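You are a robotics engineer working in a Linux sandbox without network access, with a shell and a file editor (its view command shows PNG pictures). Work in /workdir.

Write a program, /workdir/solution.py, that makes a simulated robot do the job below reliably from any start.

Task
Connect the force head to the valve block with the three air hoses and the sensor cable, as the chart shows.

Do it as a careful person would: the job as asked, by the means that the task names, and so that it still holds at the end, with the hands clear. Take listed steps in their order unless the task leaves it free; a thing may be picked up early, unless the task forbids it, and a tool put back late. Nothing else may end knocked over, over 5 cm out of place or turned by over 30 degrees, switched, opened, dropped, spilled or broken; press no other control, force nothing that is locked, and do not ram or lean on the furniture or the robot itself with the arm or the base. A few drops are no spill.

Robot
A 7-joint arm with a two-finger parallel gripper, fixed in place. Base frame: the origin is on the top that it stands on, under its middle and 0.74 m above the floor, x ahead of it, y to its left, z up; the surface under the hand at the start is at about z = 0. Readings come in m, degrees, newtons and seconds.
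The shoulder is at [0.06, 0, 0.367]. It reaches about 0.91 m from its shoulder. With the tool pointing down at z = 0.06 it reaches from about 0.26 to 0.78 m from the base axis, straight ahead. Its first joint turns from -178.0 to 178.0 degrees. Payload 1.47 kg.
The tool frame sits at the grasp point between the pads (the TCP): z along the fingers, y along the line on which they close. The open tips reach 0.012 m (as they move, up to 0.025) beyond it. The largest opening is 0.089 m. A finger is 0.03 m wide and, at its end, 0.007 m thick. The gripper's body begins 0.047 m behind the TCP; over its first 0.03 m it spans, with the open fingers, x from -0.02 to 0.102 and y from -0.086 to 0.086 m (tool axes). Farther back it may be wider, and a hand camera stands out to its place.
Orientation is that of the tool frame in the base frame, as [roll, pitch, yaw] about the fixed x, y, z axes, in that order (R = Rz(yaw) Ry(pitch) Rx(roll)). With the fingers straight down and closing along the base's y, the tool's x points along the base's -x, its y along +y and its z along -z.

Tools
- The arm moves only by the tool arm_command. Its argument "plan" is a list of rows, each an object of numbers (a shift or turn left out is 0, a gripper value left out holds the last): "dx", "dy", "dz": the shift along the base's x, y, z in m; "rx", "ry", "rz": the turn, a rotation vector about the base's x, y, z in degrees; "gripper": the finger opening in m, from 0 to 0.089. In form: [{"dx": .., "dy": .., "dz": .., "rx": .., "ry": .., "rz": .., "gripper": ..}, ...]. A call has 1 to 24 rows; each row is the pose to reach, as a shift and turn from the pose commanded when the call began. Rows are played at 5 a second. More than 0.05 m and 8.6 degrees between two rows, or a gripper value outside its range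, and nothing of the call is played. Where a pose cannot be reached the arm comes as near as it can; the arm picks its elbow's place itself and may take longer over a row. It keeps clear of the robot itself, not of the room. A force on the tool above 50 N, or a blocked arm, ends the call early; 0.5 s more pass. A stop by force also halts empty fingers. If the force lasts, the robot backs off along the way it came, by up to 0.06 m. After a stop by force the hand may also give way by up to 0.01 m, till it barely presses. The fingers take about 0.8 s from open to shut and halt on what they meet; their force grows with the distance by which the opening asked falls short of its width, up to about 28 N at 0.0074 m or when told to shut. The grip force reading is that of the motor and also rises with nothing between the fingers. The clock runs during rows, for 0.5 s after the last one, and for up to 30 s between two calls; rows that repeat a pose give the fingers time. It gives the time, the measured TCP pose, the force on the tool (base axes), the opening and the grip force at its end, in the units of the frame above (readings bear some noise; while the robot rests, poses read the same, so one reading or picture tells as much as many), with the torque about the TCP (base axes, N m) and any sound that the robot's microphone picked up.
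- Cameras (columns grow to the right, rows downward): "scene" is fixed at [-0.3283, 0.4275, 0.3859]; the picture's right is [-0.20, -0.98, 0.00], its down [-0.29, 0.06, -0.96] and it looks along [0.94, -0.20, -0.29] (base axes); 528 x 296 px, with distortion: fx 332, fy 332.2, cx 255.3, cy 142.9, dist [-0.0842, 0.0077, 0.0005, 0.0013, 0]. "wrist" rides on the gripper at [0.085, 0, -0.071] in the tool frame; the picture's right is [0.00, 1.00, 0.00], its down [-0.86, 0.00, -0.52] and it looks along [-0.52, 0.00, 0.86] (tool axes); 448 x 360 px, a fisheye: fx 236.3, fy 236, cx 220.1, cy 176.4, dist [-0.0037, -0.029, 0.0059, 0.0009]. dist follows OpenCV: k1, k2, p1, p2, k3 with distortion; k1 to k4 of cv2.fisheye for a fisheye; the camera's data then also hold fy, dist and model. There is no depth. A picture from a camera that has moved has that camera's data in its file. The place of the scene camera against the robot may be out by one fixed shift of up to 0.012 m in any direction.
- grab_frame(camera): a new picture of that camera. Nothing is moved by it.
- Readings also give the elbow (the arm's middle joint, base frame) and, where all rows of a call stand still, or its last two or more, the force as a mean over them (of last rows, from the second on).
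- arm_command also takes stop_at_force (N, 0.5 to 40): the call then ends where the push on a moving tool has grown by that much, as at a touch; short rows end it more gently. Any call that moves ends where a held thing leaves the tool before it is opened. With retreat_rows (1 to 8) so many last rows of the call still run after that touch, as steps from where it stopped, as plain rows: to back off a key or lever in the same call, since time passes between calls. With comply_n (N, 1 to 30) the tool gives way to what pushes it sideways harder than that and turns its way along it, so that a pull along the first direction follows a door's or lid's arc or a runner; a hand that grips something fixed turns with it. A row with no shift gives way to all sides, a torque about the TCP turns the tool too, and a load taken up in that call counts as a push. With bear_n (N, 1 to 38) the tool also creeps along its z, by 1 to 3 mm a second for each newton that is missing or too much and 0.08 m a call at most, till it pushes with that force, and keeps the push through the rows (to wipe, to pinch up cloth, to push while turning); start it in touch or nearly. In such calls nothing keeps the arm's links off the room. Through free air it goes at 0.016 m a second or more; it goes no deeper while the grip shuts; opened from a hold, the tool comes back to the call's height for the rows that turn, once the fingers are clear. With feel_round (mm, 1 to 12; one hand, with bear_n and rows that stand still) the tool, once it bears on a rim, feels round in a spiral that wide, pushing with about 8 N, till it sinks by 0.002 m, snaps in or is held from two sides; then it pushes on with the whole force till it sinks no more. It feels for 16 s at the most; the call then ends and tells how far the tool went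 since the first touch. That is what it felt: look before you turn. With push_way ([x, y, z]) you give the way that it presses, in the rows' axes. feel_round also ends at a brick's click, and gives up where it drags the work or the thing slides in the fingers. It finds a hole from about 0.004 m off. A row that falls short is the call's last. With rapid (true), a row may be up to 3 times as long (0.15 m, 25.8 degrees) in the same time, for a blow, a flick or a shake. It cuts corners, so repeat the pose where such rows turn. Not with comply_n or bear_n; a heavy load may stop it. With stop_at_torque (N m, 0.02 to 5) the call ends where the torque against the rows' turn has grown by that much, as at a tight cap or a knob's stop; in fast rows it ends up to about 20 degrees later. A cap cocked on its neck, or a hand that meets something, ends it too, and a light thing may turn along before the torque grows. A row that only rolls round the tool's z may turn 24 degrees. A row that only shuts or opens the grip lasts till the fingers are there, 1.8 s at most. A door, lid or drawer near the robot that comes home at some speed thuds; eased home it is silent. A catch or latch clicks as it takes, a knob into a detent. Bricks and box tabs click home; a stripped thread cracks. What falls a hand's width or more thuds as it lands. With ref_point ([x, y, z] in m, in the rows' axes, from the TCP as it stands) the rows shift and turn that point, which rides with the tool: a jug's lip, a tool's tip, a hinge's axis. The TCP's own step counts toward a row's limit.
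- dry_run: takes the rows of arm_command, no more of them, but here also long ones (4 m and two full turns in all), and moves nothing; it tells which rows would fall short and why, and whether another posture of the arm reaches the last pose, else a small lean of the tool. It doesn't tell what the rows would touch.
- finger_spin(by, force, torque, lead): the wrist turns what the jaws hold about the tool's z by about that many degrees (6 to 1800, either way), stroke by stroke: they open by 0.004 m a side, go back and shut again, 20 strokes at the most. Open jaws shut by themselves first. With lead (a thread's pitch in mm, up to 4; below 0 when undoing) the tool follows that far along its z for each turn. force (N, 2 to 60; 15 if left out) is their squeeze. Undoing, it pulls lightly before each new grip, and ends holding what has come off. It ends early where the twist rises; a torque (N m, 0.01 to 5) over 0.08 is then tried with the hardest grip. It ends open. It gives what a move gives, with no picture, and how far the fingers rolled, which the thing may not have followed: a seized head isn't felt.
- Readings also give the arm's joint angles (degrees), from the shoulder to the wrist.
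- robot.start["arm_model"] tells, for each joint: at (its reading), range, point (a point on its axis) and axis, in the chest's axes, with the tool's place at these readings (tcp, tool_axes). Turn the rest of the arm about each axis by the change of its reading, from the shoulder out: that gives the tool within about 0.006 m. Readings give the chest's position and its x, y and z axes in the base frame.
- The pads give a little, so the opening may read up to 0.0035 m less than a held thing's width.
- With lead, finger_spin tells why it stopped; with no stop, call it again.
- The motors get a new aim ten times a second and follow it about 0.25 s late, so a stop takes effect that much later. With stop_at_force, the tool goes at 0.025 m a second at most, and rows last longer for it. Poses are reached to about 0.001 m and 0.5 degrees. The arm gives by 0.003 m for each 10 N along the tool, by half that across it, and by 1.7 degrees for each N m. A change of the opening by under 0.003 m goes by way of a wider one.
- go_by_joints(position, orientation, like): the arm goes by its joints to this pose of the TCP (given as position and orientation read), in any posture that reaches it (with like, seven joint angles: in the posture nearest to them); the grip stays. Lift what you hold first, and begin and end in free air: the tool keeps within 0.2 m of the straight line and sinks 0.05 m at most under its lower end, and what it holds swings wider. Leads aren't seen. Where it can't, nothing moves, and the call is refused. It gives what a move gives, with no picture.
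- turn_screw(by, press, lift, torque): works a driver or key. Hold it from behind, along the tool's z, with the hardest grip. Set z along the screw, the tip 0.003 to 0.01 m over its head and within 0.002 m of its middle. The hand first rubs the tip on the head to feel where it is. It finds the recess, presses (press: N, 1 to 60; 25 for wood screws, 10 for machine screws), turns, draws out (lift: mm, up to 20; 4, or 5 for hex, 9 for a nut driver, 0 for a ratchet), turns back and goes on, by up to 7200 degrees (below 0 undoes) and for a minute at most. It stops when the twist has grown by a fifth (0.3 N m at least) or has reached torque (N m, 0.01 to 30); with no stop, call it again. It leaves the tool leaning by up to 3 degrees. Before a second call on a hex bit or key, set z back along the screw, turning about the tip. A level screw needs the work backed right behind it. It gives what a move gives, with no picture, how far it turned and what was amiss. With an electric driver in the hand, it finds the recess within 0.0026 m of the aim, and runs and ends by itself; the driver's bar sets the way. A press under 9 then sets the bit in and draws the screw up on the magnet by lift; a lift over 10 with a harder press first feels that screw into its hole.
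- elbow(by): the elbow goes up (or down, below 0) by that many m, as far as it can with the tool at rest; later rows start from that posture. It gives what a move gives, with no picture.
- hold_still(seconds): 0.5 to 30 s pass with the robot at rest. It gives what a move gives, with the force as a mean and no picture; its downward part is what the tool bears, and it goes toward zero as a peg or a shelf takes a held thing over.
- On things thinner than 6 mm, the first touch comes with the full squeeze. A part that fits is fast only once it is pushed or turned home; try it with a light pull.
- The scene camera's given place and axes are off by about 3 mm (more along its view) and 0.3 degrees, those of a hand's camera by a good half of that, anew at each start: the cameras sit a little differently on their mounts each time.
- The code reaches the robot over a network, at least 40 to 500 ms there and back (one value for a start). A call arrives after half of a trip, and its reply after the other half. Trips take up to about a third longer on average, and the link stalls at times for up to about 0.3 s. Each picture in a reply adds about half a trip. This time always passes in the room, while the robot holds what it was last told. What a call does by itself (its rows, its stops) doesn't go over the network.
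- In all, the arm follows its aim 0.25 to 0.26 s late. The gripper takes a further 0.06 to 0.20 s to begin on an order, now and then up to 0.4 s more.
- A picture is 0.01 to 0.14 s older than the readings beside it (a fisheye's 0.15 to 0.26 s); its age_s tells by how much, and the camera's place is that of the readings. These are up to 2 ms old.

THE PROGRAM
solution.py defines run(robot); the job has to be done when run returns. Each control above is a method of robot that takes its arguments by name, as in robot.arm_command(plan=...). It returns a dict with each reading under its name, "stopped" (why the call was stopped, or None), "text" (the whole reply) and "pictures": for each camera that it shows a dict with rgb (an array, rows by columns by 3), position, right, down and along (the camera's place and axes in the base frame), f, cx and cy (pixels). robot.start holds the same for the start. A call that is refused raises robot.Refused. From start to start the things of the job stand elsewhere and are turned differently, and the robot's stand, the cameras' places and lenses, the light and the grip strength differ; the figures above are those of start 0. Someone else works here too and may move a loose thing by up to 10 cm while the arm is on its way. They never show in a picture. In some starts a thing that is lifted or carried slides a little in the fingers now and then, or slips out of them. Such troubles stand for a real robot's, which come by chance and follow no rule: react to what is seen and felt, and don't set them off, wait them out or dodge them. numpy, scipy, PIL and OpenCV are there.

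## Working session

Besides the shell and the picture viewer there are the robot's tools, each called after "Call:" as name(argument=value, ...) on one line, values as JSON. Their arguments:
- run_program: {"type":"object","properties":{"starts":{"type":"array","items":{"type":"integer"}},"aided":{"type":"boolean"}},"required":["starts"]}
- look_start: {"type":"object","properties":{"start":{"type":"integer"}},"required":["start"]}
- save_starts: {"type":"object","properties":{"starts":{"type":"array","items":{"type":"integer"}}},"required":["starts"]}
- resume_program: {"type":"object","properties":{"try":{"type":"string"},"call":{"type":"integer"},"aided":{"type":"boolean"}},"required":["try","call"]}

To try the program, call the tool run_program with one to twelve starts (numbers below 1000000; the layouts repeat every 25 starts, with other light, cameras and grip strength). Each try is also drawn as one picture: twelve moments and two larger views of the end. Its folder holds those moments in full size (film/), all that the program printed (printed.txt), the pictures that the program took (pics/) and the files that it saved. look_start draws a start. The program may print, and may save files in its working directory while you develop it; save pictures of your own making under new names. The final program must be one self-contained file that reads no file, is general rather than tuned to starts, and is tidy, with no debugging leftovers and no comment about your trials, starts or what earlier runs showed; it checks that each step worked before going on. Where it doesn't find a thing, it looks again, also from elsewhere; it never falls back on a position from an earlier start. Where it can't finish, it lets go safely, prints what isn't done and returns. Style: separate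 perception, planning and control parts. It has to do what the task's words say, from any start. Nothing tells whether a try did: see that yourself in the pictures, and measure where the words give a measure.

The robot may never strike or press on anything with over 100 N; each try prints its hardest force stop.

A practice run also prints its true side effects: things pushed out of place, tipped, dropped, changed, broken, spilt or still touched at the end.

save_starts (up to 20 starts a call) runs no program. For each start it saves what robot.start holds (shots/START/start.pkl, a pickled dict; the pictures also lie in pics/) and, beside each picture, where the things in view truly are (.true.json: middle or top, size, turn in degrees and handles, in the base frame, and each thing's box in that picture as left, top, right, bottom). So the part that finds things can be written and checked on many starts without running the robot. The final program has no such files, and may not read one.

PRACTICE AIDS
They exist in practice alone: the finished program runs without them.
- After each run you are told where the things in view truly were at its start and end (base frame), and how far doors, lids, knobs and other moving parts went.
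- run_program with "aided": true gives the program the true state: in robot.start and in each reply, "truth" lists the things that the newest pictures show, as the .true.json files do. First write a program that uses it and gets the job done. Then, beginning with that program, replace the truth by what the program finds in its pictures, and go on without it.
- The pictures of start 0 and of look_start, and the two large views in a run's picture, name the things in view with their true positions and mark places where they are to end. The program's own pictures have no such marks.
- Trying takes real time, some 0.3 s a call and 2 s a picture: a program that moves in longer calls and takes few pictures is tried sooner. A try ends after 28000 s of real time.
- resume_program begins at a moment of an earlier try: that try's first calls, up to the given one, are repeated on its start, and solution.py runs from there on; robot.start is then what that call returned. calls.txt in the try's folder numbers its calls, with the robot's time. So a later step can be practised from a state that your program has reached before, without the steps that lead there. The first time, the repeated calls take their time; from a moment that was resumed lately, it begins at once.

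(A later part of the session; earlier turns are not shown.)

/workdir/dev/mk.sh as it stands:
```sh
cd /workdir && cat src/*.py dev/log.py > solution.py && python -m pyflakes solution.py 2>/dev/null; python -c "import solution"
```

```bash
cd /workdir; cat src/21_sockets.py src/22_chart.py src/23_leads.py
```

```text
# ---- Sockets ---------------------------------------------------------------

def goldness(rgb):
    """How strongly pixels are brass or yellow, whatever their brightness."""
    return (rgb[..., :2].min(-1) - rgb[..., 2]) / (rgb.mean(-1) + 0.15)


def find_blocks(view):
    """The two blocks, roughly, from their rows of four golden rings; None if not seen."""
    cell, size = 0.002, 480
    corner = level(view.origin, SOCKET_HEIGHT) - cell * size / 2 * np.array([1, 1, 0])
    corner += 0.25 * level(view.axes[:, 2])
    grid = plane_grid(corner, (cell, 0, 0), (0, cell, 0), size, size)
    gold = view.sample(goldness(view.rgb), grid) * view.shows(grid)
    spots = cv2.GaussianBlur(gold, (0, 0), 2.5) - cv2.GaussianBlur(gold, (0, 0), 6.0)

    def spots_at(shift):
        move = np.float32([[1, 0, -shift[0] / cell], [0, 1, -shift[1] / cell]])
        return cv2.warpAffine(spots, move, (size, size))

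    headings = np.arange(0.0, 180.0, 3.0)
    scores = []
    for heading in headings:
        step = SOCKET_PITCH * direction(heading)
        rings = np.min([spots_at(k * step) for k in (-1.5, -0.5, 0.5, 1.5)], axis=0)
        gaps = np.max([spots_at(k * step) for k in (-1, 0, 1)], axis=0)
        scores.append(rings - np.maximum(gaps, 0))
    scores = np.array(scores)

    blocks = []
    for _ in range(2):
        turn, row, column = np.unravel_index(np.argmax(scores), scores.shape)
        if scores[turn, row, column] < 0.012:
            return None
        centre, inward = grid[row, column], headings[turn] + 90
        if direction(inward) @ (centre - view.origin) < 0:
            inward += 180
        blocks.append(Block(centre, wrap(inward, -90)))
        apart = np.linalg.norm(grid - centre, axis=-1)
        scores[:, (apart < 1.9 * BLOCK_HALF_LENGTH) | (apart > HOSE_LENGTH)] = 0
        scores[np.abs(wrap(2 * (headings - headings[turn]))) > 60] = 0
    return sorted(blocks, key=lambda block: np.linalg.norm(block.centre[:2]))


def face_patch(view, image, block, centre, half_width, half_height, cell):
    """A square-on picture of the block's face around `centre`; None if it is out of view."""
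    columns, rows = round(half_width / cell), round(half_height / cell)
    corner = centre + cell * (rows * UP - columns * block.right)
    grid = plane_grid(corner, cell * block.right, -cell * UP, 2 * columns + 1, 2 * rows + 1)
    return view.sample(image, grid) if view.shows(grid).all() else None


def measure_rings(view, block, slack):
    """Pixels of the block's ring centres, by socket index, sought within `slack`."""
    cell, half = 0.0004, 0.0124
    steps = np.arange(-round(half / cell), round(half / cell) + 1) * cell
    radius = np.hypot(*np.meshgrid(steps, steps))
    ring = ((radius > RING_RADII[0]) & (radius < RING_RADII[1])).astype(np.float32)
    ring = cv2.GaussianBlur(ring, (0, 0), 2.0)
    gold = goldness(view.rgb)
    found = {}
    for index in range(4):
        socket = block.socket(index)
        sight = view.origin - socket
        if np.linalg.norm(sight) > 0.4 or sight @ block.outward < 0.4 * np.linalg.norm(sight):
            continue
        patch = face_patch(view, gold, block, socket, half + slack, half + slack, cell)
        if patch is None:
            continue
        scores = cv2.matchTemplate(patch, ring, cv2.TM_CCOEFF_NORMED)
        score, place = peak_of(scores)
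        if score > 0.7 and place is not None:
            across, down = (place - (len(scores) - 1) / 2) * cell
            found[index] = view.project(socket + across * block.right - down * UP)
    return found


def calibrate(views, blocks):
    """Fit the blocks' places and the camera's mount to the rings seen in all views.

    Returns the blocks, the mount, and for each block how many rings agree with the fit.
    """
    def blocks_of(values):
        return [Block(part[:3], np.degrees(part[3])) for part in values[6:].reshape(-1, 4)]

    def misfits(values, sightings):
        fitted = blocks_of(values)
        for view in views:
            view.remount(values[:6])
        errors = [view.project(fitted[b].socket(index)) - pixel
                  for view, b, index, pixel in sightings]
        heights = [block.centre[2] - SOCKET_HEIGHT for block in fitted]
        return np.r_[np.ravel(errors) / 0.3, values[:3] / 0.002, values[3:6] / 0.003,
                     np.array(heights) / 0.003]

    values = np.concatenate([np.zeros(6)] + [np.r_[block.centre, np.radians(block.inward)]
                                             for block in blocks])
    for slack in (0.014, 0.006, 0.003):
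        misfits(values, [])
        sightings = [(view, b, index, pixel)
                     for view in views for b, block in enumerate(blocks_of(values))
                     for index, pixel in measure_rings(view, block, slack).items()]
        values = optimize.least_squares(misfits, values, args=(sightings,), loss="soft_l1",
                                        x_scale=0.001).x
    errors = misfits(values, sightings)[:2 * len(sightings)].reshape(-1, 2)
    agreeing = [s[1] for s, error in zip(sightings, errors) if np.linalg.norm(error) < 4]
    return blocks_of(values), values[:6], [agreeing.count(b) for b in range(len(blocks))]


# ---- Chart and labels ------------------------------------------------------

def colour_strength(rgb, colour):
    """About 1 on a lead or bar of this colour and about 0 on grey things."""
    red, green, blue = np.moveaxis(rgb, -1, 0)
    if colour == "black":
        return 1.4 * (1.0 - rgb.max(-1) - 2.0 * np.maximum(np.ptp(rgb, axis=-1) - 0.06, 0))
    excess = {"red": 1.1 * (red - np.maximum(green, blue) - 1.5 * np.abs(green - blue)),
              "blue": 1.2 * (blue - red),
              "yellow": 1.3 * (np.minimum(red, green) - blue)}[colour]
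    return excess / (0.75 * rgb.max(-1) + 0.12)


def find_bars(image, colour):
    """Both ends, left one first, of each straight bar of this colour."""
    mask = (colour_strength(image, colour) > 0.5).astype(np.uint8)
    mask = cv2.morphologyEx(mask, cv2.MORPH_OPEN, cv2.getStructuringElement(cv2.MORPH_ELLIPSE, (5, 5)))
    count, labels, stats, _ = cv2.connectedComponentsWithStats(mask)
    bars = []
    for label in np.flatnonzero(stats[:, cv2.CC_STAT_AREA] > 300)[1:]:
        points = np.argwhere(labels == label)[:, ::-1].astype(float)
        middle = points.mean(0)
        _, spread, axes = np.linalg.svd(points - middle, full_matrices=False)
        along = axes[0] * np.sign(axes[0][0])
        reach = (points - middle) @ along
        if spread[0] > 9 * spread[1]:
            bars.append(np.array([middle + reach.min() * along, middle + reach.max() * along]))
    return sorted(bars, key=lambda bar: -np.linalg.norm(bar[1] - bar[0]))[:4]


def word_shape(ink):
    """A word's picture stretched to a standard size, and its length to height; or None."""
    ink = cv2.GaussianBlur(ink, (0, 0), 1.0)
    ink = ink - np.median(ink[[0, -1]], axis=0).mean()
    if ink.max() < 0.06:
        return None
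    rows, columns = np.nonzero(ink > 0.45 * np.percentile(ink[ink > 0.3 * ink.max()], 80))
    word = ink[rows.min():rows.max() + 1, columns.min():columns.max() + 1]
    ratio = word.shape[1] / word.shape[0]
    width = 96 if ratio > 2 else 16
    shape = cv2.resize(word, (width, 16), interpolation=cv2.INTER_AREA)
    shape = cv2.GaussianBlur(cv2.resize(shape, (96, 16)), (0, 0), 1.0 * 96 / width, sigmaY=1.0)
    shape -= shape.mean()
    return shape / (np.linalg.norm(shape) + 1e-9), ratio


def read_chart(view):
    """For each colour, the words in the boxes left and right of its bar; None if unread."""
    size, focal = 900, 480
    right, down, along = view.axes.T
    corner = view.origin + along + (right + down) * size / 2 / focal
    image = view.sample(view.rgb, plane_grid(corner, -right / focal, -down / focal, size, size), 1.0)

    bar_length, row_pitch, margin = 400, 112, 300
    layout = np.float32([[(margin + x, row_pitch * (row + 1)) for x in (0, bar_length)]
                         for row in range(4)]).reshape(-1, 2)
    best = (4.0, None, None)
    for bars in itertools.product(*(find_bars(image, colour) for colour in COLOURS)):
        order = np.argsort([bar[:, 1].mean() for bar in bars])
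        ends = np.float32([bars[k] for k in order]).reshape(-1, 2)
        warp, _ = cv2.findHomography(ends, layout)
        if warp is not None:
            error = np.abs(cv2.perspectiveTransform(ends[None], warp)[0] - layout).mean()
            best = min(best, (error, order, warp), key=lambda choice: choice[0])
    _, order, warp = best
    if warp is None:
        return None
    sheet = cv2.warpPerspective(image, warp, (bar_length + 2 * margin, 5 * row_pitch))
    ink = -sheet.mean(-1)
    chart = {}
    for row, k in enumerate(order):
        line = ink[row_pitch * (row + 1) - 44:row_pitch * (row + 1) + 22]
        chart[COLOURS[k]] = (word_shape(line[:, margin - 236:margin - 12]),
                             word_shape(line[:, margin + bar_length + 12:margin + bar_length + 236]))
    return chart if all(all(words) for words in chart.values()) else None


def read_labels(view, block):
    """The words above the block's sockets; None if one of them cannot be made out."""
    words = []
    for index in range(4):
        patch = face_patch(view, view.rgb.mean(-1), block, block.socket(index) + 0.022 * UP,
                           SOCKET_PITCH / 2, 0.0085, 0.0002)
        if patch is None:
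            return None
        face = np.median(patch[[0, -1]])
        light_on_dark = patch.mean() > face
        words.append(word_shape((patch - face) / face * (1 if light_on_dark else -1)))
    return words if all(words) else None


def likeness(word, other):
    return float(np.sum(word[0] * other[0])) - 0.5 * abs(np.log(word[1] / other[1]))


def match_wiring(chart, labels):
    """For each colour, its socket index on each block; None unless the match is clear."""
    wiring = {colour: [] for colour in COLOURS}
    columns = []
    for words in labels:
        choices = sorted(((sum(likeness(chart[colour][column], words[index])
                               for colour, index in zip(COLOURS, order)), column, order)
                          for column in (0, 1) for order in itertools.permutations(range(4))),
                         reverse=True)
        score, column, order = choices[0]
        if score < 1.2 or score - choices[1][0] < 0.15:
            return None
        columns.append(column)
        for colour, index in zip(COLOURS, order):
            wiring[colour].append(index)
    return wiring if sorted(columns) == [0, 1] else None



# ---- Plugs and hoses -------------------------------------------------------

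def materials(rgb):
    """How well each pixel fits each lead's colour, brass and steel, from 0 to 1."""
    fits = {colour: 1.15 * colour_strength(rgb, colour) for colour in ("red", "blue", "yellow")}
    fits["black"] = (0.74 - rgb.max(-1) - 2.0 * np.maximum(np.ptp(rgb, axis=-1) - 0.08, 0)) / 0.42
    fits["brass"] = 1.5 * fits["yellow"]
    fits["steel"] = 0.55 * (1 - fits["yellow"])
    return {name: np.clip(fit, 0, 1).astype(np.float32) for name, fit in fits.items()}


class PlugFit:
    """Matches the shape of a plug to the pixels of a view around a first guess."""

    def __init__(self, view, fits, usable, guess, reach):
        self.view = view
        middle = guess.point(BOOT_END / 2)
        self.pixel_size = np.linalg.norm(middle - view.origin) / view.focal[0]
        rows, columns = np.nonzero(usable)
        pixels = np.column_stack([columns, rows])
        near = np.linalg.norm(pixels - view.project(middle), axis=1) < reach / self.pixel_size
        self.rays = view.rays(pixels[near])
        metal = "steel" if guess.colour == "yellow" else "brass"
        self.parts = [(0.0, NOSE_END, NOSE_RADIUS), (NOSE_END, COLLAR_END, PLUG_RADIUS),
                      (COLLAR_END, BODY_END, PLUG_RADIUS), (BODY_END, BOOT_END, BOOT_RADIUS),
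                      (BOOT_END, BOOT_END + 0.008, HOSE_RADIUS)]
        self.fits = np.array([fits[name][rows[near], columns[near]]
                              for name in (metal, metal, guess.colour, "black", guess.colour)])

    def cover(self, plug):
        """How much of each pixel shows each of the plug's parts."""
        back, eye = -plug.axis, self.view.origin - plug.tip
        slope = self.rays @ back
        sine = np.sqrt(np.maximum(1 - slope ** 2, 1e-6))
        miss = np.abs(self.rays @ np.cross(back, eye)) / sine
        station = (eye @ back - slope * (self.rays @ eye)) / sine ** 2
        covers, free = np.zeros(self.fits.shape), 1.0
        for k in np.argsort([abs(start + end - 2 * eye @ back) for start, end, _ in self.parts]):
            start, end, radius = self.parts[k]
            bulge = np.sqrt(np.maximum(radius ** 2 - miss ** 2, 0)) * np.abs(slope)
            margins = np.array([radius - miss, np.minimum(station - start, end - station) * sine + bulge])
            covers[k] = np.minimum(np.clip(0.5 + margins / (1.5 * self.pixel_size), 0, 1).prod(0), free)
            free = free - covers[k]
        return covers

    def score(self, plug):
        """About 1 where all of a plug's outline matches, and below 0 where none does."""
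        return np.sum(self.cover(plug) * (2 * self.fits - 1)) * self.pixel_size ** 2 / PLUG_AREA

    def shares(self, plug):
        """How well the pixels of the plug's metal, body and boot match, each from 0 to 1."""
        cover = self.cover(plug)
        return [np.sum(cover[k] * self.fits[k]) / (np.sum(cover[k]) + 3.0) for k in (slice(2), 2, 3)]

    def best(self, plug_of, steps, spreads=np.inf):
        """The best match among plug_of(values), starting from values of zero."""
        def cost(values):
            return 0.01 * np.sum((values / spreads) ** 2) - self.score(plug_of(values))
        simplex = np.vstack([np.zeros(len(steps)), np.diag(steps)])
        values = optimize.minimize(cost, simplex[0], method="Nelder-Mead", options={
            "initial_simplex": simplex, "xatol": np.inf, "fatol": 2e-4}).x
        plug = plug_of(values)
        plug.score = self.score(plug)
        return plug


@dataclass
class End:
    """A loose end of a lead: its plug, if seen, and its hose from there on as points.

    The first point lies `station` behind the plug's tip.
    """
    plug: Plug
    hose: np.ndarray
    station: float = BOOT_END

    @property
    def heading(self):
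        return self.plug.heading if self.plug else heading_of(self.hose[0] - self.hose[3])

    @property
    def middle(self):
        """Where the plug is, or else where it should be."""
        return self.plug.middle if self.plug else self.hose[0] + (self.station - BODY_MIDDLE) * direction(self.heading)

    @property
    def course(self):
        """Points all along the lead; what is not seen of it is taken to run straight on."""
        unseen = max(HOSE_LENGTH - TableMap.STEP * (len(self.hose) - 1), 0) + BOOT_END
        onward = direction(heading_of(self.hose[-1] - self.hose[-12:][0]))
        return np.vstack([self.middle, self.hose, self.hose[-1] + unseen * onward])


class TableMap:
    """What one view shows of the table in front of the blocks, mapped from above."""

    CELL, STEP = 0.0015, 0.008

    def __init__(self, view, bench):
        self.view, self.bench = view, bench
        self.usable = view.clear_of([box.corners() for box in bench.obstacles] + view.fingers)
        self.fits = materials(view.rgb / self._light()[..., None])
        self.corner = bench.point(-0.48, TABLE_EDGE + 0.025, PLUG_RADIUS)
        self.grid = plane_grid(self.corner, self.CELL * bench.along, -self.CELL * bench.outward, 660, 285)
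        self.seen = view.sample(self.usable.astype(np.float32), self.grid) > 0.99
        self.heights = {colour: bench.hose_height(colour, self.grid) for colour in COLOURS}
        self.maps = {colour: view.sample(self.fits[colour] * self.usable, level(self.grid, height[..., None]))
                     for colour, height in self.heights.items()}
        self.ends = {colour: self._find_ends(colour) for colour in COLOURS}

    def _light(self):
        """The brightness of the bare table at each pixel, shadows included."""
        size = 2 * round(0.018 * self.view.focal[0] / self.view.origin[2]) + 1
        bright = cv2.GaussianBlur(self.view.rgb.min(-1), (0, 0), 1.0)
        closed = cv2.morphologyEx(bright, cv2.MORPH_CLOSE, np.ones((size, size), np.uint8))
        return np.clip(cv2.blur(closed, (size // 2, size // 2)), 0.45, 1.3)

    def _blurred(self, image, blur):
        return cv2.GaussianBlur(image.astype(np.float32), (0, 0), blur / self.CELL)

    def _peaks(self, image, least, count):
        """The places of a map's highest peaks."""
        for _ in range(count):
            peak = np.unravel_index(np.argmax(image), image.shape)
            if image[peak] < least:
                return
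            yield self.grid[peak]
            image = image * (np.linalg.norm(self.grid - self.grid[peak], axis=-1) > 0.022)

    def read(self, image, points):
        """Values of a map where the camera sees these points."""
        eye = self.view.origin
        offset = eye + (points - eye) * (eye[2] - PLUG_RADIUS) / (eye[2] - points[..., 2:]) - self.corner
        cells = np.stack([-offset @ self.bench.outward, offset @ self.bench.along]) / self.CELL
        return ndimage.map_coordinates(image, cells, order=1, output=np.float32)

    def _others(self, colour, above=0.0):
        return np.any([(self.maps[other] > 0.5) & (self.heights[other] > above)
                       for other in COLOURS if other != colour], axis=0)

    def clutter(self, colour, above=0.0, blur=0.0005):
        """A map of the leads other than this one, as far as they stand `above` the table."""
        taken = self._others(colour, above)
        for end in self.ends[colour]:
            taken &= ~end.plug.covers(self.grid, 0.004)
        for other in set(COLOURS) - {colour} if above < PLUG_RADIUS else ():
            for end in self.ends[other]:
                taken |= end.plug.covers(self.grid, 0.001)
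        return self._blurred(taken, blur)

    def lies_on(self, upper, lower, hose):
        """Whether the lead coloured `upper` hides a part of this stretch of the `lower` one's hose."""
        points = np.linspace(hose[:-1], hose[1:], 4, endpoint=False)
        return np.sum((self.read(self.maps[upper], points) > 0.6) & (self.read(self.maps[lower], points) < 0.3)) > 1

    def trace(self, colour, places, headings, length):
        """Follow a hose by a beam search from the best of these starts; its points and score."""
        hose, covered = self.maps[colour], (self._others(colour) | ~self.seen).astype(np.float32)
        turns = np.array([-14.0, -7.0, -3.0, 0.0, 3.0, 7.0, 14.0])
        paths, headings = level(places, HOSE_RADIUS)[:, None], np.asarray(headings, float)
        scores, best = np.zeros(len(paths)), (paths[0], 0.0)
        for _ in range(round(length / self.STEP)):
            parents = np.repeat(np.arange(len(paths)), len(turns))
            headings = (headings[:, None] + turns).ravel()
            step, aside = self.STEP * direction(headings), 0.011 * direction(headings + 90)
            places = paths[parents, -1] + step
            between = places - step / 2
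            gains = ((self.read(hose, places) + self.read(hose, between)) / 2 - 0.2
                     - (self.read(hose, between + aside) + self.read(hose, between - aside)) / 2)
            gains = np.where(self.read(covered, between) > 0.5, np.maximum(gains, -0.08), gains)
            scores = (scores[:, None] - 0.0008 * turns ** 2).ravel() + gains
            order = np.argsort(-scores)
            cells = np.column_stack([places[order, :2] / 0.002, headings[order] / 8]).round()
            keep = order[np.sort(np.unique(cells, axis=0, return_index=True)[1])[:150]]
            paths = np.concatenate([paths[parents[keep]], places[keep, None]], axis=1)
            headings, scores = headings[keep], scores[keep]
            if scores[0] > best[1]:
                best = (paths[0], scores[0])
            elif scores[0] < best[1] - 1.2:
                break
        return best

    def find_hose(self, colour):
        """The longest stretch of this colour's hose, as points; None if there is none."""
        ridges = self._blurred(self.maps[colour], 0.002) - self._blurred(self.maps[colour], 0.007)
        around, found = np.arange(0, 360, 10), [(None, 3.0)]
        deeper_than_shadow = 0.62 if colour == "black" else 0.4
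        for seed in self._peaks(ridges, 0.1, 8):
            half, _ = self.trace(colour, np.tile(seed, (len(around), 1)), around, HOSE_LENGTH)
            if len(half) > 2:
                hose, score = self.trace(colour, half[-1:], [heading_of(half[-3] - half[-1])], HOSE_LENGTH)
                if np.median(self.read(self.maps[colour], hose)) > deeper_than_shadow:
                    found.append((hose, score))
        return max(found, key=lambda trace: trace[1])[0]

    def end_from(self, anchor):
        """The loose end of a lead as far as its hose can be followed from its filled port; or None."""
        hose, _ = self.trace(anchor.colour, anchor.hose_start[None], [anchor.inward + 180], HOSE_LENGTH)
        return End(None, hose[::-1], BOOT_END + HOSE_LENGTH - self.STEP * (len(hose) - 1)) if len(hose) > 15 else None

    def hose_near(self, colour, place, heading):
        """The place and heading of the hose that runs near `place`; None if there is none."""
        for reach, turns in ((0.02, (-20, 0, 20)), (0.055, (-35, -15, 0, 15, 35))):
            starts = [(place - 3 * self.STEP * direction(heading + turn) + aside * direction(heading + 90), heading + turn)
                      for aside in np.arange(-reach, reach, 0.001) for turn in turns]
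            points, score = self.trace(colour, *map(np.array, zip(*starts)), 6 * self.STEP)
            if len(points) >= 6 and score > 1.0:
                return points[2:5].mean(0), wrap(heading_of(points[5] - points[1]), heading)
        return None

    def _find_ends(self, colour):
        """The ends of this lead whose plugs are seen lying on the table, the best match first."""
        blobs = self._blurred(self.maps[colour], 0.005)
        if colour == "black":
            blobs *= self._blurred(self.maps["yellow"], 0.01) > 0.004
        ends = []
        found = filter(None, (self._end_at(colour, peak) for peak in self._peaks(blobs, 0.45, 8)))
        for end in sorted(found, key=lambda end: -end.plug.score):
            if all(np.linalg.norm(end.plug.middle - other.plug.middle) > 0.013 for other in ends):
                ends.append(end)
        return ends[:2]

    def _end_at(self, colour, middle):
        """The plug whose body lies near `middle`, with its hose; None if it is no plug."""
        def lying(place, heading):
            return Plug(colour, place + BODY_MIDDLE * direction(heading), wrap(heading))
        around = np.arange(0, 360, 6)
        tail, _ = self.trace(colour, middle + 0.022 * direction(around), around, 0.07)
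        if len(tail) < 3:
            return None
        ahead = heading_of(middle - tail[1])
        fit = PlugFit(self.view, self.fits, self.usable, lying(middle, ahead), 0.05)
        guess = max((lying(middle + shift * direction(ahead), ahead + turn)
                     for turn in (-24, -12, 0, 12, 24) for shift in (-0.003, 0, 0.004)), key=fit.score)
        plug = fit.best(lambda v: lying(guess.middle + [v[0], v[1], 0], guess.heading + v[2]),
                        (0.002, 0.002, 8.0), np.array([0.01, 0.01, 15.0]))
        metal, body, _ = fit.shares(plug)
        if plug.score < 0.0 or body < 0.55 or (colour == "black" and metal < 0.25):
            return None
        hose, _ = self.trace(colour, plug.point(BOOT_END)[None], [plug.heading + 180], HOSE_LENGTH)
        return End(plug, hose) if len(hose) > 3 else None


def plug_between_fingers(view, expected, on_table):
    """The plug between the fingers, which may have slid and tipped from where it is expected.

    One view does not tell how far off it is: it is taken to have slid along the table if it
    lies there, and otherwise across the line of sight.
    """
    fit = PlugFit(view, materials(view.rgb), view.clear_of(view.fingers), expected, 0.05)
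    aside = direction(expected.heading + 90)
    way = np.cross(aside, UP if on_table else view.origin - expected.middle)
    way /= np.linalg.norm(way)

    def moved(slide, pitch, sideways=0.0, turn=0.0):
        plug = Plug(expected.colour, np.zeros(3), expected.heading + turn, pitch)
        plug.tip = expected.middle + slide * way + sideways * aside + BODY_MIDDLE * plug.axis
        return plug
    slide, pitch = max(itertools.product(np.linspace(-0.018, 0.018, 25), range(-30, 31, 15)), key=lambda guess:
                       fit.score(moved(*guess)) - 2 * abs(guess[0]) - 0.006 * abs(guess[1] - expected.pitch))
    return fit.best(lambda v: moved(slide + v[0], pitch, v[1], v[2]), (0.001, 0.001, 2.0),
                    np.array([0.01, 0.003, 6.0] if on_table else [0.01, 0.001, 1.5]))


def stand_off(view, port):
    """How far the plug in this port stands proud of it; None if the view does not show it there."""
    def standing(out, aside=0.0):
        return Plug(port.colour, port.point(out - NOSE_END) + aside * direction(port.inward + 90), port.inward)
    fit = PlugFit(view, materials(view.rgb), view.clear_of(view.fingers), standing(0.004), 0.045)
    fit.fits[0] = 0.5
    plug = fit.best(lambda v: standing(*v), (0.002, 0.001), np.array([0.004, 0.002]))
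    offset = plug.tip - standing(0.0).tip
    out, aside = -offset @ direction(port.inward), offset @ direction(port.inward + 90)
    LOG('sits', port.colour, port.side, plug.score, out * 1000, aside * 1000, fit.shares(plug))
    return out if plug.score > 0.3 and out < NOSE_END and abs(aside) < 0.005 else None
```

```bash
cd /workdir; sh dev/mk.sh; cp -r src src_v6
```

```text
(no output)
```

Call:
run_program(starts=[500,523,513,518,508,511,501,502,503,504,505,506])

```text
start 500: the program ran to its end; ended at 436 s after 220 calls; force stops 0; side effects: none; picture: runs/024_start500/film.png
truly, at the start (base frame, m): red air hose middle [0.57, 0.325, 0.004]; red coupling middle [0.828, 0.304, 0.007], turned 82.0 degrees; red coupling middle [0.313, 0.345, 0.007], turned 81.0 degrees; blue air hose middle [0.453, 0.208, 0.005]; blue coupling middle [0.705, 0.161, 0.007], turned 84.0 degrees; blue coupling middle [0.206, 0.279, 0.007], turned 75.0 degrees; yellow sensor cable middle [0.565, 0.246, 0.004]; yellow connector middle [0.823, 0.248, 0.007], turned 88.0 degrees; yellow connector middle [0.307, 0.239, 0.008], turned -176.0 degrees; black air hose middle [0.421, 0.212, 0.004]; black coupling middle [0.677, 0.227, 0.007], turned 84.0 degrees; black coupling middle [0.164, 0.195, 0.007], turned 84.0 degrees
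truly, at the end (base frame, m): red air hose middle [0.475, 0.242, 0.028]; red coupling middle [0.589, 0.118, 0.055], turned 17.0 degrees; red coupling middle [0.361, 0.117, 0.055], turned 57.0 degrees; blue air hose middle [0.496, 0.215, 0.032]; blue coupling middle [0.673, 0.117, 0.055], turned 180.0 degrees; blue coupling middle [0.319, 0.117, 0.055], turned 101.0 degrees; yellow sensor cable middle [0.472, 0.249, 0.029]; yellow connector middle [0.547, 0.117, 0.055], turned 61.0 degrees; yellow connector middle [0.403, 0.117, 0.055], turned -40.0 degrees; black air hose middle [0.454, 0.217, 0.033]; black coupling middle [0.63, 0.117, 0.055], turned -105.0 degrees; black coupling middle [0.277, 0.117, 0.054], turned 65.0 degrees
Done: all four leads are connected as the chart shows.

start 523: the program ran to its end; ended at 471 s after 222 calls; force stops 0; side effects: none; picture: runs/024_start523/film.png
truly, at the start (base frame, m): red air hose middle [0.403, 0.367, 0.004]; red coupling middle [0.661, 0.365, 0.007], turned 86.0 degrees; red coupling middle [0.145, 0.368, 0.007], turned 85.0 degrees; blue air hose middle [0.547, 0.218, 0.004]; blue coupling middle [0.798, 0.169, 0.007], turned 83.0 degrees; blue coupling middle [0.303, 0.299, 0.007], turned 63.0 degrees; yellow sensor cable middle [0.47, 0.204, 0.003]; yellow connector middle [0.723, 0.154, 0.007], turned 76.0 degrees; yellow connector middle [0.217, 0.255, 0.007], turned 78.0 degrees; black air hose middle [0.581, 0.274, 0.005]; black coupling middle [0.368, 0.147, 0.008], turned -132.0 degrees
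truly, at the end (base frame, m): red air hose middle [0.489, 0.243, 0.037]; red coupling middle [0.589, 0.117, 0.055], turned -179.0 degrees; red coupling middle [0.361, 0.117, 0.055], turned 96.0 degrees; blue air hose middle [0.488, 0.219, 0.039]; blue coupling middle [0.672, 0.117, 0.055], turned -180.0 degrees; blue coupling middle [0.319, 0.117, 0.055], turned 59.0 degrees; yellow sensor cable middle [0.484, 0.24, 0.028]; yellow connector middle [0.547, 0.117, 0.055], turned 180.0 degrees; yellow connector middle [0.403, 0.117, 0.055], turned 119.0 degrees; black air hose middle [0.453, 0.217, 0.034]; black coupling middle [0.63, 0.117, 0.055], turned 168.0 degrees; black coupling middle [0.277, 0.117, 0.055], turned 51.0 degrees
Done: all four leads are connected as the chart shows.

start 513: the program ran to its end; ended at 773 s after 293 calls; force stops 0; side effects: none; picture: runs/024_start513/film.png
truly, at the start (base frame, m): red air hose middle [0.404, 0.287, 0.006]; red coupling middle [0.655, 0.345, 0.007], turned 84.0 degrees; red coupling middle [0.159, 0.206, 0.008], turned -158.0 degrees; blue air hose middle [0.395, 0.278, 0.005]; blue coupling middle [0.623, 0.372, 0.008], turned -55.0 degrees; blue coupling middle [0.146, 0.292, 0.007], turned 74.0 degrees; yellow sensor cable middle [0.581, 0.151, 0.003]; yellow connector middle [0.326, 0.181, 0.007], turned 88.0 degrees; black air hose middle [0.492, 0.155, 0.005]; black coupling middle [0.745, 0.191, 0.007], turned 114.0 degrees; black coupling middle [0.235, 0.161, 0.007], turned 76.0 degrees
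truly, at the end (base frame, m): red air hose middle [0.476, 0.243, 0.037]; red coupling middle [0.589, 0.118, 0.055], turned 1.0 degrees; red coupling middle [0.361, 0.117, 0.055], turned 1.0 degrees; blue air hose middle [0.493, 0.219, 0.046]; blue coupling middle [0.672, 0.117, 0.055], turned -169.0 degrees; blue coupling middle [0.319, 0.117, 0.055], turned 180.0 degrees; yellow sensor cable middle [0.478, 0.248, 0.029]; yellow connector middle [0.547, 0.117, 0.055], turned -180.0 degrees; yellow connector middle [0.403, 0.117, 0.055], turned 180.0 degrees; black air hose middle [0.454, 0.216, 0.037]; black coupling middle [0.63, 0.117, 0.055], turned 2.0 degrees; black coupling middle [0.277, 0.117, 0.054], turned -85.0 degrees
Done: all four leads are connected as the chart shows.

start 518: the program ran to its end; ended at 572 s after 258 calls; force stops 0; side effects: none; picture: runs/024_start518/film.png
truly, at the start (base frame, m): red air hose middle [0.4, 0.282, 0.005]; red coupling middle [0.654, 0.24, 0.008], turned 171.0 degrees; red coupling middle [0.144, 0.318, 0.007], turned 77.0 degrees; blue air hose middle [0.441, 0.333, 0.004]; blue coupling middle [0.698, 0.308, 0.007], turned 81.0 degrees; blue coupling middle [0.184, 0.357, 0.007], turned 80.0 degrees; yellow sensor cable middle [0.581, 0.238, 0.006]; yellow connector middle [0.821, 0.251, 0.007], turned 81.0 degrees; yellow connector middle [0.443, 0.082, 0.012], turned -7.0 degrees; black air hose middle [0.427, 0.185, 0.004]; black coupling middle [0.681, 0.143, 0.007], turned 73.0 degrees; black coupling middle [0.172, 0.229, 0.007], turned 74.0 degrees
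truly, at the end (base frame, m): red air hose middle [0.474, 0.243, 0.031]; red coupling middle [0.589, 0.117, 0.055], turned 178.0 degrees; red coupling middle [0.361, 0.117, 0.055], turned 59.0 degrees; blue air hose middle [0.495, 0.217, 0.04]; blue coupling middle [0.673, 0.117, 0.055], turned 172.0 degrees; blue coupling middle [0.319, 0.117, 0.055], turned 101.0 degrees; yellow sensor cable middle [0.461, 0.248, 0.03]; yellow connector middle [0.547, 0.117, 0.056], turned 63.0 degrees; yellow connector middle [0.403, 0.117, 0.055], turned 70.0 degrees; black air hose middle [0.453, 0.217, 0.034]; black coupling middle [0.631, 0.117, 0.055], turned 179.0 degrees; black coupling middle [0.277, 0.117, 0.055], turned 90.0 degrees
Trouble with the yellow lead's plug on the near block: the fingers came down on something.
Done: all four leads are connected as the chart shows.

start 508: the program ran to its end; ended at 1520 s after 659 calls; force stops 0; side effects: none; picture: runs/024_start508/film.png
truly, at the start (base frame, m): red air hose middle [0.365, 0.435, 0.004]; red coupling middle [0.571, 0.59, 0.007], turned 123.0 degrees; red coupling middle [0.159, 0.28, 0.007], turned 123.0 degrees; blue air hose middle [0.399, 0.383, 0.004]; blue coupling middle [0.613, 0.527, 0.008], turned 42.0 degrees; blue coupling middle [0.187, 0.236, 0.007], turned 115.0 degrees; yellow sensor cable middle [0.415, 0.263, 0.003]; yellow connector middle [0.552, 0.481, 0.013], turned 106.0 degrees; yellow connector middle [0.28, 0.043, 0.007], turned 146.0 degrees; black air hose middle [0.45, 0.296, 0.005]; black coupling middle [0.635, 0.476, 0.007], turned 124.0 degrees; black coupling middle [0.267, 0.115, 0.007], turned 140.0 degrees
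truly, at the end (base frame, m): red air hose middle [0.369, 0.289, 0.036]; red coupling middle [0.544, 0.288, 0.055], turned -133.0 degrees; red coupling middle [0.384, 0.127, 0.055], turned -136.0 degrees; blue air hose middle [0.409, 0.29, 0.033]; blue coupling middle [0.605, 0.346, 0.055], turned -45.0 degrees; blue coupling middle [0.355, 0.097, 0.055], turned 65.0 degrees; yellow sensor cable middle [0.36, 0.282, 0.028]; yellow connector middle [0.516, 0.258, 0.055], turned -136.0 degrees; yellow connector middle [0.363, 0.124, 0.008], turned -139.0 degrees; black air hose middle [0.381, 0.261, 0.03]; black coupling middle [0.575, 0.317, 0.055], turned -98.0 degrees; black coupling middle [0.326, 0.067, 0.055], turned 131.0 degrees
Trouble with the yellow lead's plug on the near block: it cannot be taken where it was seen.
Trouble with the yellow lead's plug on the near block: the fingers did not close on it alone.
Trouble with the yellow lead's plug on the near block: the fingers did not close on it alone.
Trouble with the yellow lead's plug on the near block: the hose caught on something.
Trouble with the yellow lead's plug on the near block: the hose caught on something.
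Trouble with the yellow lead's plug on the near block: the hose caught on something.
Trouble with the yellow lead's plug on the near block: the fingers came down on something.
Trouble with the yellow lead's plug on the near block: the fingers came down on something.
Trouble with the yellow lead's plug on the near block: the hose caught on something.
Trouble with the yellow lead's plug on the near block: the fingers came down on something.
Trouble with the yellow lead's plug on the near block: the hose caught on something.
Trouble with the yellow lead's plug on the near block: the fingers came down on something.
Trouble with the yellow lead's plug on the near block: the hose caught on something.
Trouble with the yellow lead's plug on the near block: the hose caught on something.
Trouble with the yellow lead's plug on the near block: the fingers came down on something.
Trouble with the yellow lead's plug on the near block: it cannot be taken where it was seen.
Trouble with the yellow lead's plug on the near block: the hose caught on something.
Trouble with the yellow lead's plug on the near block: it cannot be taken where it was seen.
Trouble with the yellow lead's plug on the near block: it cannot be taken where it was seen.
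Not done: the yellow lead's plug on the near block

start 511: the program ran to its end; ended at 677 s after 273 calls; force stops 0; side effects: none; picture: runs/024_start511/film.png
truly, at the start (base frame, m): red air hose middle [0.457, 0.361, 0.005]; red coupling middle [0.626, 0.556, 0.007], turned 132.0 degrees; red coupling middle [0.277, 0.178, 0.007], turned -21.0 degrees; blue air hose middle [0.42, 0.363, 0.004]; blue coupling middle [0.639, 0.499, 0.007], turned 121.0 degrees; blue coupling middle [0.207, 0.219, 0.007], turned 127.0 degrees; yellow sensor cable middle [0.546, 0.305, 0.003]; yellow connector middle [0.729, 0.488, 0.007], turned 133.0 degrees; yellow connector middle [0.364, 0.124, 0.007], turned 133.0 degrees; black air hose middle [0.41, 0.266, 0.006]; black coupling middle [0.54, 0.487, 0.009], turned -115.0 degrees; black coupling middle [0.256, 0.059, 0.007], turned 137.0 degrees
truly, at the end (base frame, m): red air hose middle [0.377, 0.296, 0.03]; red coupling middle [0.546, 0.287, 0.054], turned -61.0 degrees; red coupling middle [0.385, 0.126, 0.055], turned 99.0 degrees; blue air hose middle [0.409, 0.293, 0.043]; blue coupling middle [0.605, 0.347, 0.054], turned -47.0 degrees; blue coupling middle [0.355, 0.096, 0.055], turned 57.0 degrees; yellow sensor cable middle [0.388, 0.309, 0.025]; yellow connector middle [0.516, 0.258, 0.055], turned -135.0 degrees; yellow connector middle [0.414, 0.156, 0.055], turned 180.0 degrees; black air hose middle [0.378, 0.263, 0.038]; black coupling middle [0.575, 0.317, 0.055], turned -135.0 degrees; black coupling middle [0.325, 0.067, 0.054], turned -135.0 degrees
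Trouble with the black lead's plug on the near block: the fingers did not close on it alone.
Trouble with the black lead's plug on the far block: the fingers came down on something.
Done: all four leads are connected as the chart shows.

start 501: the program ran to its end; ended at 454 s after 209 calls; force stops 0; side effects: none; picture: runs/024_start501/film.png
truly, at the start (base frame, m): red air hose middle [0.466, 0.37, 0.004]; red coupling middle [0.724, 0.383, 0.007], turned 89.0 degrees; red coupling middle [0.208, 0.358, 0.007], turned 88.0 degrees; blue air hose middle [0.447, 0.301, 0.004]; blue coupling middle [0.705, 0.308, 0.007], turned 88.0 degrees; blue coupling middle [0.189, 0.293, 0.007], turned 87.0 degrees; yellow sensor cable middle [0.558, 0.234, 0.003]; yellow connector middle [0.815, 0.216, 0.007], turned 84.0 degrees; yellow connector middle [0.301, 0.252, 0.007], turned 84.0 degrees; black air hose middle [0.412, 0.183, 0.004]; black coupling middle [0.668, 0.213, 0.007], turned 92.0 degrees; black coupling middle [0.156, 0.153, 0.007], turned 92.0 degrees
truly, at the end (base frame, m): red air hose middle [0.474, 0.243, 0.032]; red coupling middle [0.589, 0.117, 0.055], turned 33.0 degrees; red coupling middle [0.361, 0.117, 0.055], turned 117.0 degrees; blue air hose middle [0.496, 0.219, 0.044]; blue coupling middle [0.673, 0.117, 0.055], turned 27.0 degrees; blue coupling middle [0.319, 0.117, 0.055], turned 76.0 degrees; yellow sensor cable middle [0.484, 0.248, 0.027]; yellow connector middle [0.547, 0.117, 0.055], turned -159.0 degrees; yellow connector middle [0.403, 0.117, 0.055], turned 156.0 degrees; black air hose middle [0.453, 0.216, 0.033]; black coupling middle [0.63, 0.118, 0.055], turned 94.0 degrees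; black coupling middle [0.277, 0.117, 0.055], turned 68.0 degrees
Done: all four leads are connected as the chart shows.

start 502: the program ran to its end; ended at 542 s after 234 calls; force stops 0; side effects: none; picture: runs/024_start502/film.png
truly, at the start (base frame, m): red air hose middle [0.556, 0.331, 0.004]; red coupling middle [0.813, 0.306, 0.007], turned 82.0 degrees; red coupling middle [0.299, 0.352, 0.007], turned 88.0 degrees; blue air hose middle [0.535, 0.322, 0.005]; blue coupling middle [0.791, 0.353, 0.007], turned 104.0 degrees; blue coupling middle [0.279, 0.299, 0.007], turned 83.0 degrees; yellow sensor cable middle [0.406, 0.247, 0.003]; yellow connector middle [0.664, 0.242, 0.007], turned 87.0 degrees; yellow connector middle [0.148, 0.254, 0.007], turned 87.0 degrees; black air hose middle [0.499, 0.191, 0.004]; black coupling middle [0.753, 0.235, 0.007], turned 96.0 degrees; black coupling middle [0.245, 0.147, 0.007], turned 95.0 degrees
truly, at the end (base frame, m): red air hose middle [0.477, 0.244, 0.036]; red coupling middle [0.589, 0.117, 0.055], turned -167.0 degrees; red coupling middle [0.361, 0.117, 0.055], turned 25.0 degrees; blue air hose middle [0.497, 0.218, 0.042]; blue coupling middle [0.673, 0.117, 0.055], turned 108.0 degrees; blue coupling middle [0.319, 0.117, 0.055], turned 63.0 degrees; yellow sensor cable middle [0.469, 0.249, 0.033]; yellow connector middle [0.547, 0.117, 0.055], turned 180.0 degrees; yellow connector middle [0.403, 0.117, 0.055], turned 77.0 degrees; black air hose middle [0.454, 0.218, 0.034]; black coupling middle [0.631, 0.117, 0.055], turned -179.0 degrees; black coupling middle [0.277, 0.117, 0.054], turned 179.0 degrees
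Done: all four leads are connected as the chart shows.

start 503: the program ran to its end; ended at 568 s after 296 calls; force stops 1, the hardest at 50 N; side effects: none; picture: runs/024_start503/film.png
truly, at the start (base frame, m): red air hose middle [0.41, 0.352, 0.005]; red coupling middle [0.668, 0.355, 0.008], turned 178.0 degrees; red coupling middle [0.152, 0.342, 0.007], turned 87.0 degrees; blue air hose middle [0.516, 0.338, 0.004]; blue coupling middle [0.771, 0.379, 0.007], turned 95.0 degrees; blue coupling middle [0.262, 0.296, 0.007], turned 94.0 degrees; yellow sensor cable middle [0.595, 0.202, 0.003]; yellow connector middle [0.85, 0.239, 0.007], turned 96.0 degrees; yellow connector middle [0.339, 0.166, 0.007], turned 97.0 degrees; black air hose middle [0.564, 0.272, 0.004]; black coupling middle [0.816, 0.325, 0.007], turned 98.0 degrees; black coupling middle [0.311, 0.219, 0.007], turned 98.0 degrees
truly, at the end (base frame, m): red air hose middle [0.474, 0.243, 0.033]; red coupling middle [0.588, 0.117, 0.055], turned 71.0 degrees; red coupling middle [0.361, 0.117, 0.055], turned 61.0 degrees; blue air hose middle [0.496, 0.218, 0.039]; blue coupling middle [0.673, 0.117, 0.055], turned -7.0 degrees; blue coupling middle [0.319, 0.117, 0.055], turned 43.0 degrees; yellow sensor cable middle [0.479, 0.247, 0.026]; yellow connector middle [0.547, 0.117, 0.055], turned -180.0 degrees; yellow connector middle [0.403, 0.117, 0.055], turned 171.0 degrees; black air hose middle [0.452, 0.218, 0.04]; black coupling middle [0.63, 0.117, 0.055], turned -165.0 degrees; black coupling middle [0.277, 0.117, 0.055], turned 45.0 degrees
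Done: all four leads are connected as the chart shows.

start 504: the program ran to its end; ended at 735 s after 296 calls; force stops 0; side effects: none; picture: runs/024_start504/film.png
truly, at the start (base frame, m): red air hose middle [0.415, 0.362, 0.004]; red coupling middle [0.672, 0.353, 0.007], turned 84.0 degrees; red coupling middle [0.157, 0.371, 0.007], turned 84.0 degrees; blue air hose middle [0.567, 0.208, 0.005]; blue coupling middle [0.822, 0.244, 0.007], turned 96.0 degrees; blue coupling middle [0.313, 0.161, 0.008], turned -168.0 degrees; yellow sensor cable middle [0.385, 0.191, 0.003]; yellow connector middle [0.637, 0.135, 0.007], turned 77.0 degrees; yellow connector middle [0.134, 0.247, 0.007], turned 81.0 degrees; black air hose middle [0.489, 0.233, 0.004]; black coupling middle [0.746, 0.255, 0.007], turned 88.0 degrees; black coupling middle [0.232, 0.207, 0.008], turned -173.0 degrees
truly, at the end (base frame, m): red air hose middle [0.476, 0.244, 0.041]; red coupling middle [0.589, 0.117, 0.055], turned 168.0 degrees; red coupling middle [0.361, 0.117, 0.055], turned 94.0 degrees; blue air hose middle [0.494, 0.217, 0.036]; blue coupling middle [0.672, 0.118, 0.055], turned 2.0 degrees; blue coupling middle [0.32, 0.117, 0.055], turned -2.0 degrees; yellow sensor cable middle [0.495, 0.227, 0.033]; yellow connector middle [0.547, 0.117, 0.055], turned -179.0 degrees; yellow connector middle [0.403, 0.117, 0.055], turned 180.0 degrees; black air hose middle [0.455, 0.217, 0.033]; black coupling middle [0.63, 0.118, 0.055], turned 173.0 degrees; black coupling middle [0.277, 0.117, 0.055], turned 103.0 degrees
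Done: all four leads are connected as the chart shows.

start 505: the program ran to its end; ended at 468 s after 238 calls; force stops 0; side effects: none; picture: runs/024_start505/film.png
truly, at the start (base frame, m): red air hose middle [0.381, 0.225, 0.004]; red coupling middle [0.639, 0.233, 0.007], turned 90.0 degrees; red coupling middle [0.123, 0.223, 0.007], turned 84.0 degrees; blue air hose middle [0.562, 0.321, 0.004]; blue coupling middle [0.82, 0.323, 0.007], turned 87.0 degrees; blue coupling middle [0.304, 0.318, 0.007], turned 86.0 degrees; yellow sensor cable middle [0.509, 0.148, 0.003]; yellow connector middle [0.767, 0.134, 0.007], turned 85.0 degrees; yellow connector middle [0.251, 0.162, 0.007], turned 85.0 degrees; black air hose middle [0.592, 0.204, 0.004]; black coupling middle [0.847, 0.236, 0.007], turned 89.0 degrees; black coupling middle [0.336, 0.171, 0.007], turned 90.0 degrees
truly, at the end (base frame, m): red air hose middle [0.475, 0.241, 0.028]; red coupling middle [0.589, 0.117, 0.055], turned -180.0 degrees; red coupling middle [0.361, 0.117, 0.055], turned 98.0 degrees; blue air hose middle [0.493, 0.219, 0.042]; blue coupling middle [0.673, 0.117, 0.055], turned 13.0 degrees; blue coupling middle [0.319, 0.117, 0.055], turned 94.0 degrees; yellow sensor cable middle [0.483, 0.246, 0.028]; yellow connector middle [0.547, 0.117, 0.055], turned -179.0 degrees; yellow connector middle [0.403, 0.117, 0.055], turned -178.0 degrees; black air hose middle [0.456, 0.217, 0.039]; black coupling middle [0.631, 0.117, 0.055], turned -179.0 degrees; black coupling middle [0.277, 0.117, 0.055], turned 179.0 degrees
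Done: all four leads are connected as the chart shows.

start 506: the program ran to its end; ended at 678 s after 297 calls; force stops 0; side effects: none; picture: runs/024_start506/film.png
truly, at the start (base frame, m): red air hose middle [0.441, 0.364, 0.004]; red coupling middle [0.698, 0.345, 0.007], turned 82.0 degrees; red coupling middle [0.184, 0.384, 0.007], turned 81.0 degrees; blue air hose middle [0.465, 0.287, 0.004]; blue coupling middle [0.722, 0.304, 0.007], turned 90.0 degrees; blue coupling middle [0.207, 0.268, 0.007], turned 89.0 degrees; yellow sensor cable middle [0.469, 0.145, 0.003]; yellow connector middle [0.726, 0.129, 0.007], turned 85.0 degrees; yellow connector middle [0.211, 0.162, 0.007], turned 85.0 degrees; black air hose middle [0.566, 0.241, 0.004]; black coupling middle [0.821, 0.281, 0.007], turned 95.0 degrees; black coupling middle [0.311, 0.202, 0.007], turned 94.0 degrees
truly, at the end (base frame, m): red air hose middle [0.487, 0.241, 0.033]; red coupling middle [0.589, 0.118, 0.055], turned 172.0 degrees; red coupling middle [0.361, 0.117, 0.054], turned 60.0 degrees; blue air hose middle [0.488, 0.216, 0.032]; blue coupling middle [0.672, 0.117, 0.055], turned 176.0 degrees; blue coupling middle [0.32, 0.117, 0.055], turned 56.0 degrees; yellow sensor cable middle [0.492, 0.246, 0.029]; yellow connector middle [0.547, 0.117, 0.055], turned 1.0 degrees; yellow connector middle [0.403, 0.117, 0.055], turned 0.0 degrees; black air hose middle [0.459, 0.218, 0.036]; black coupling middle [0.631, 0.117, 0.055], turned -179.0 degrees; black coupling middle [0.277, 0.117, 0.055], turned 179.0 degrees
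Done: all four leads are connected as the chart shows.
```

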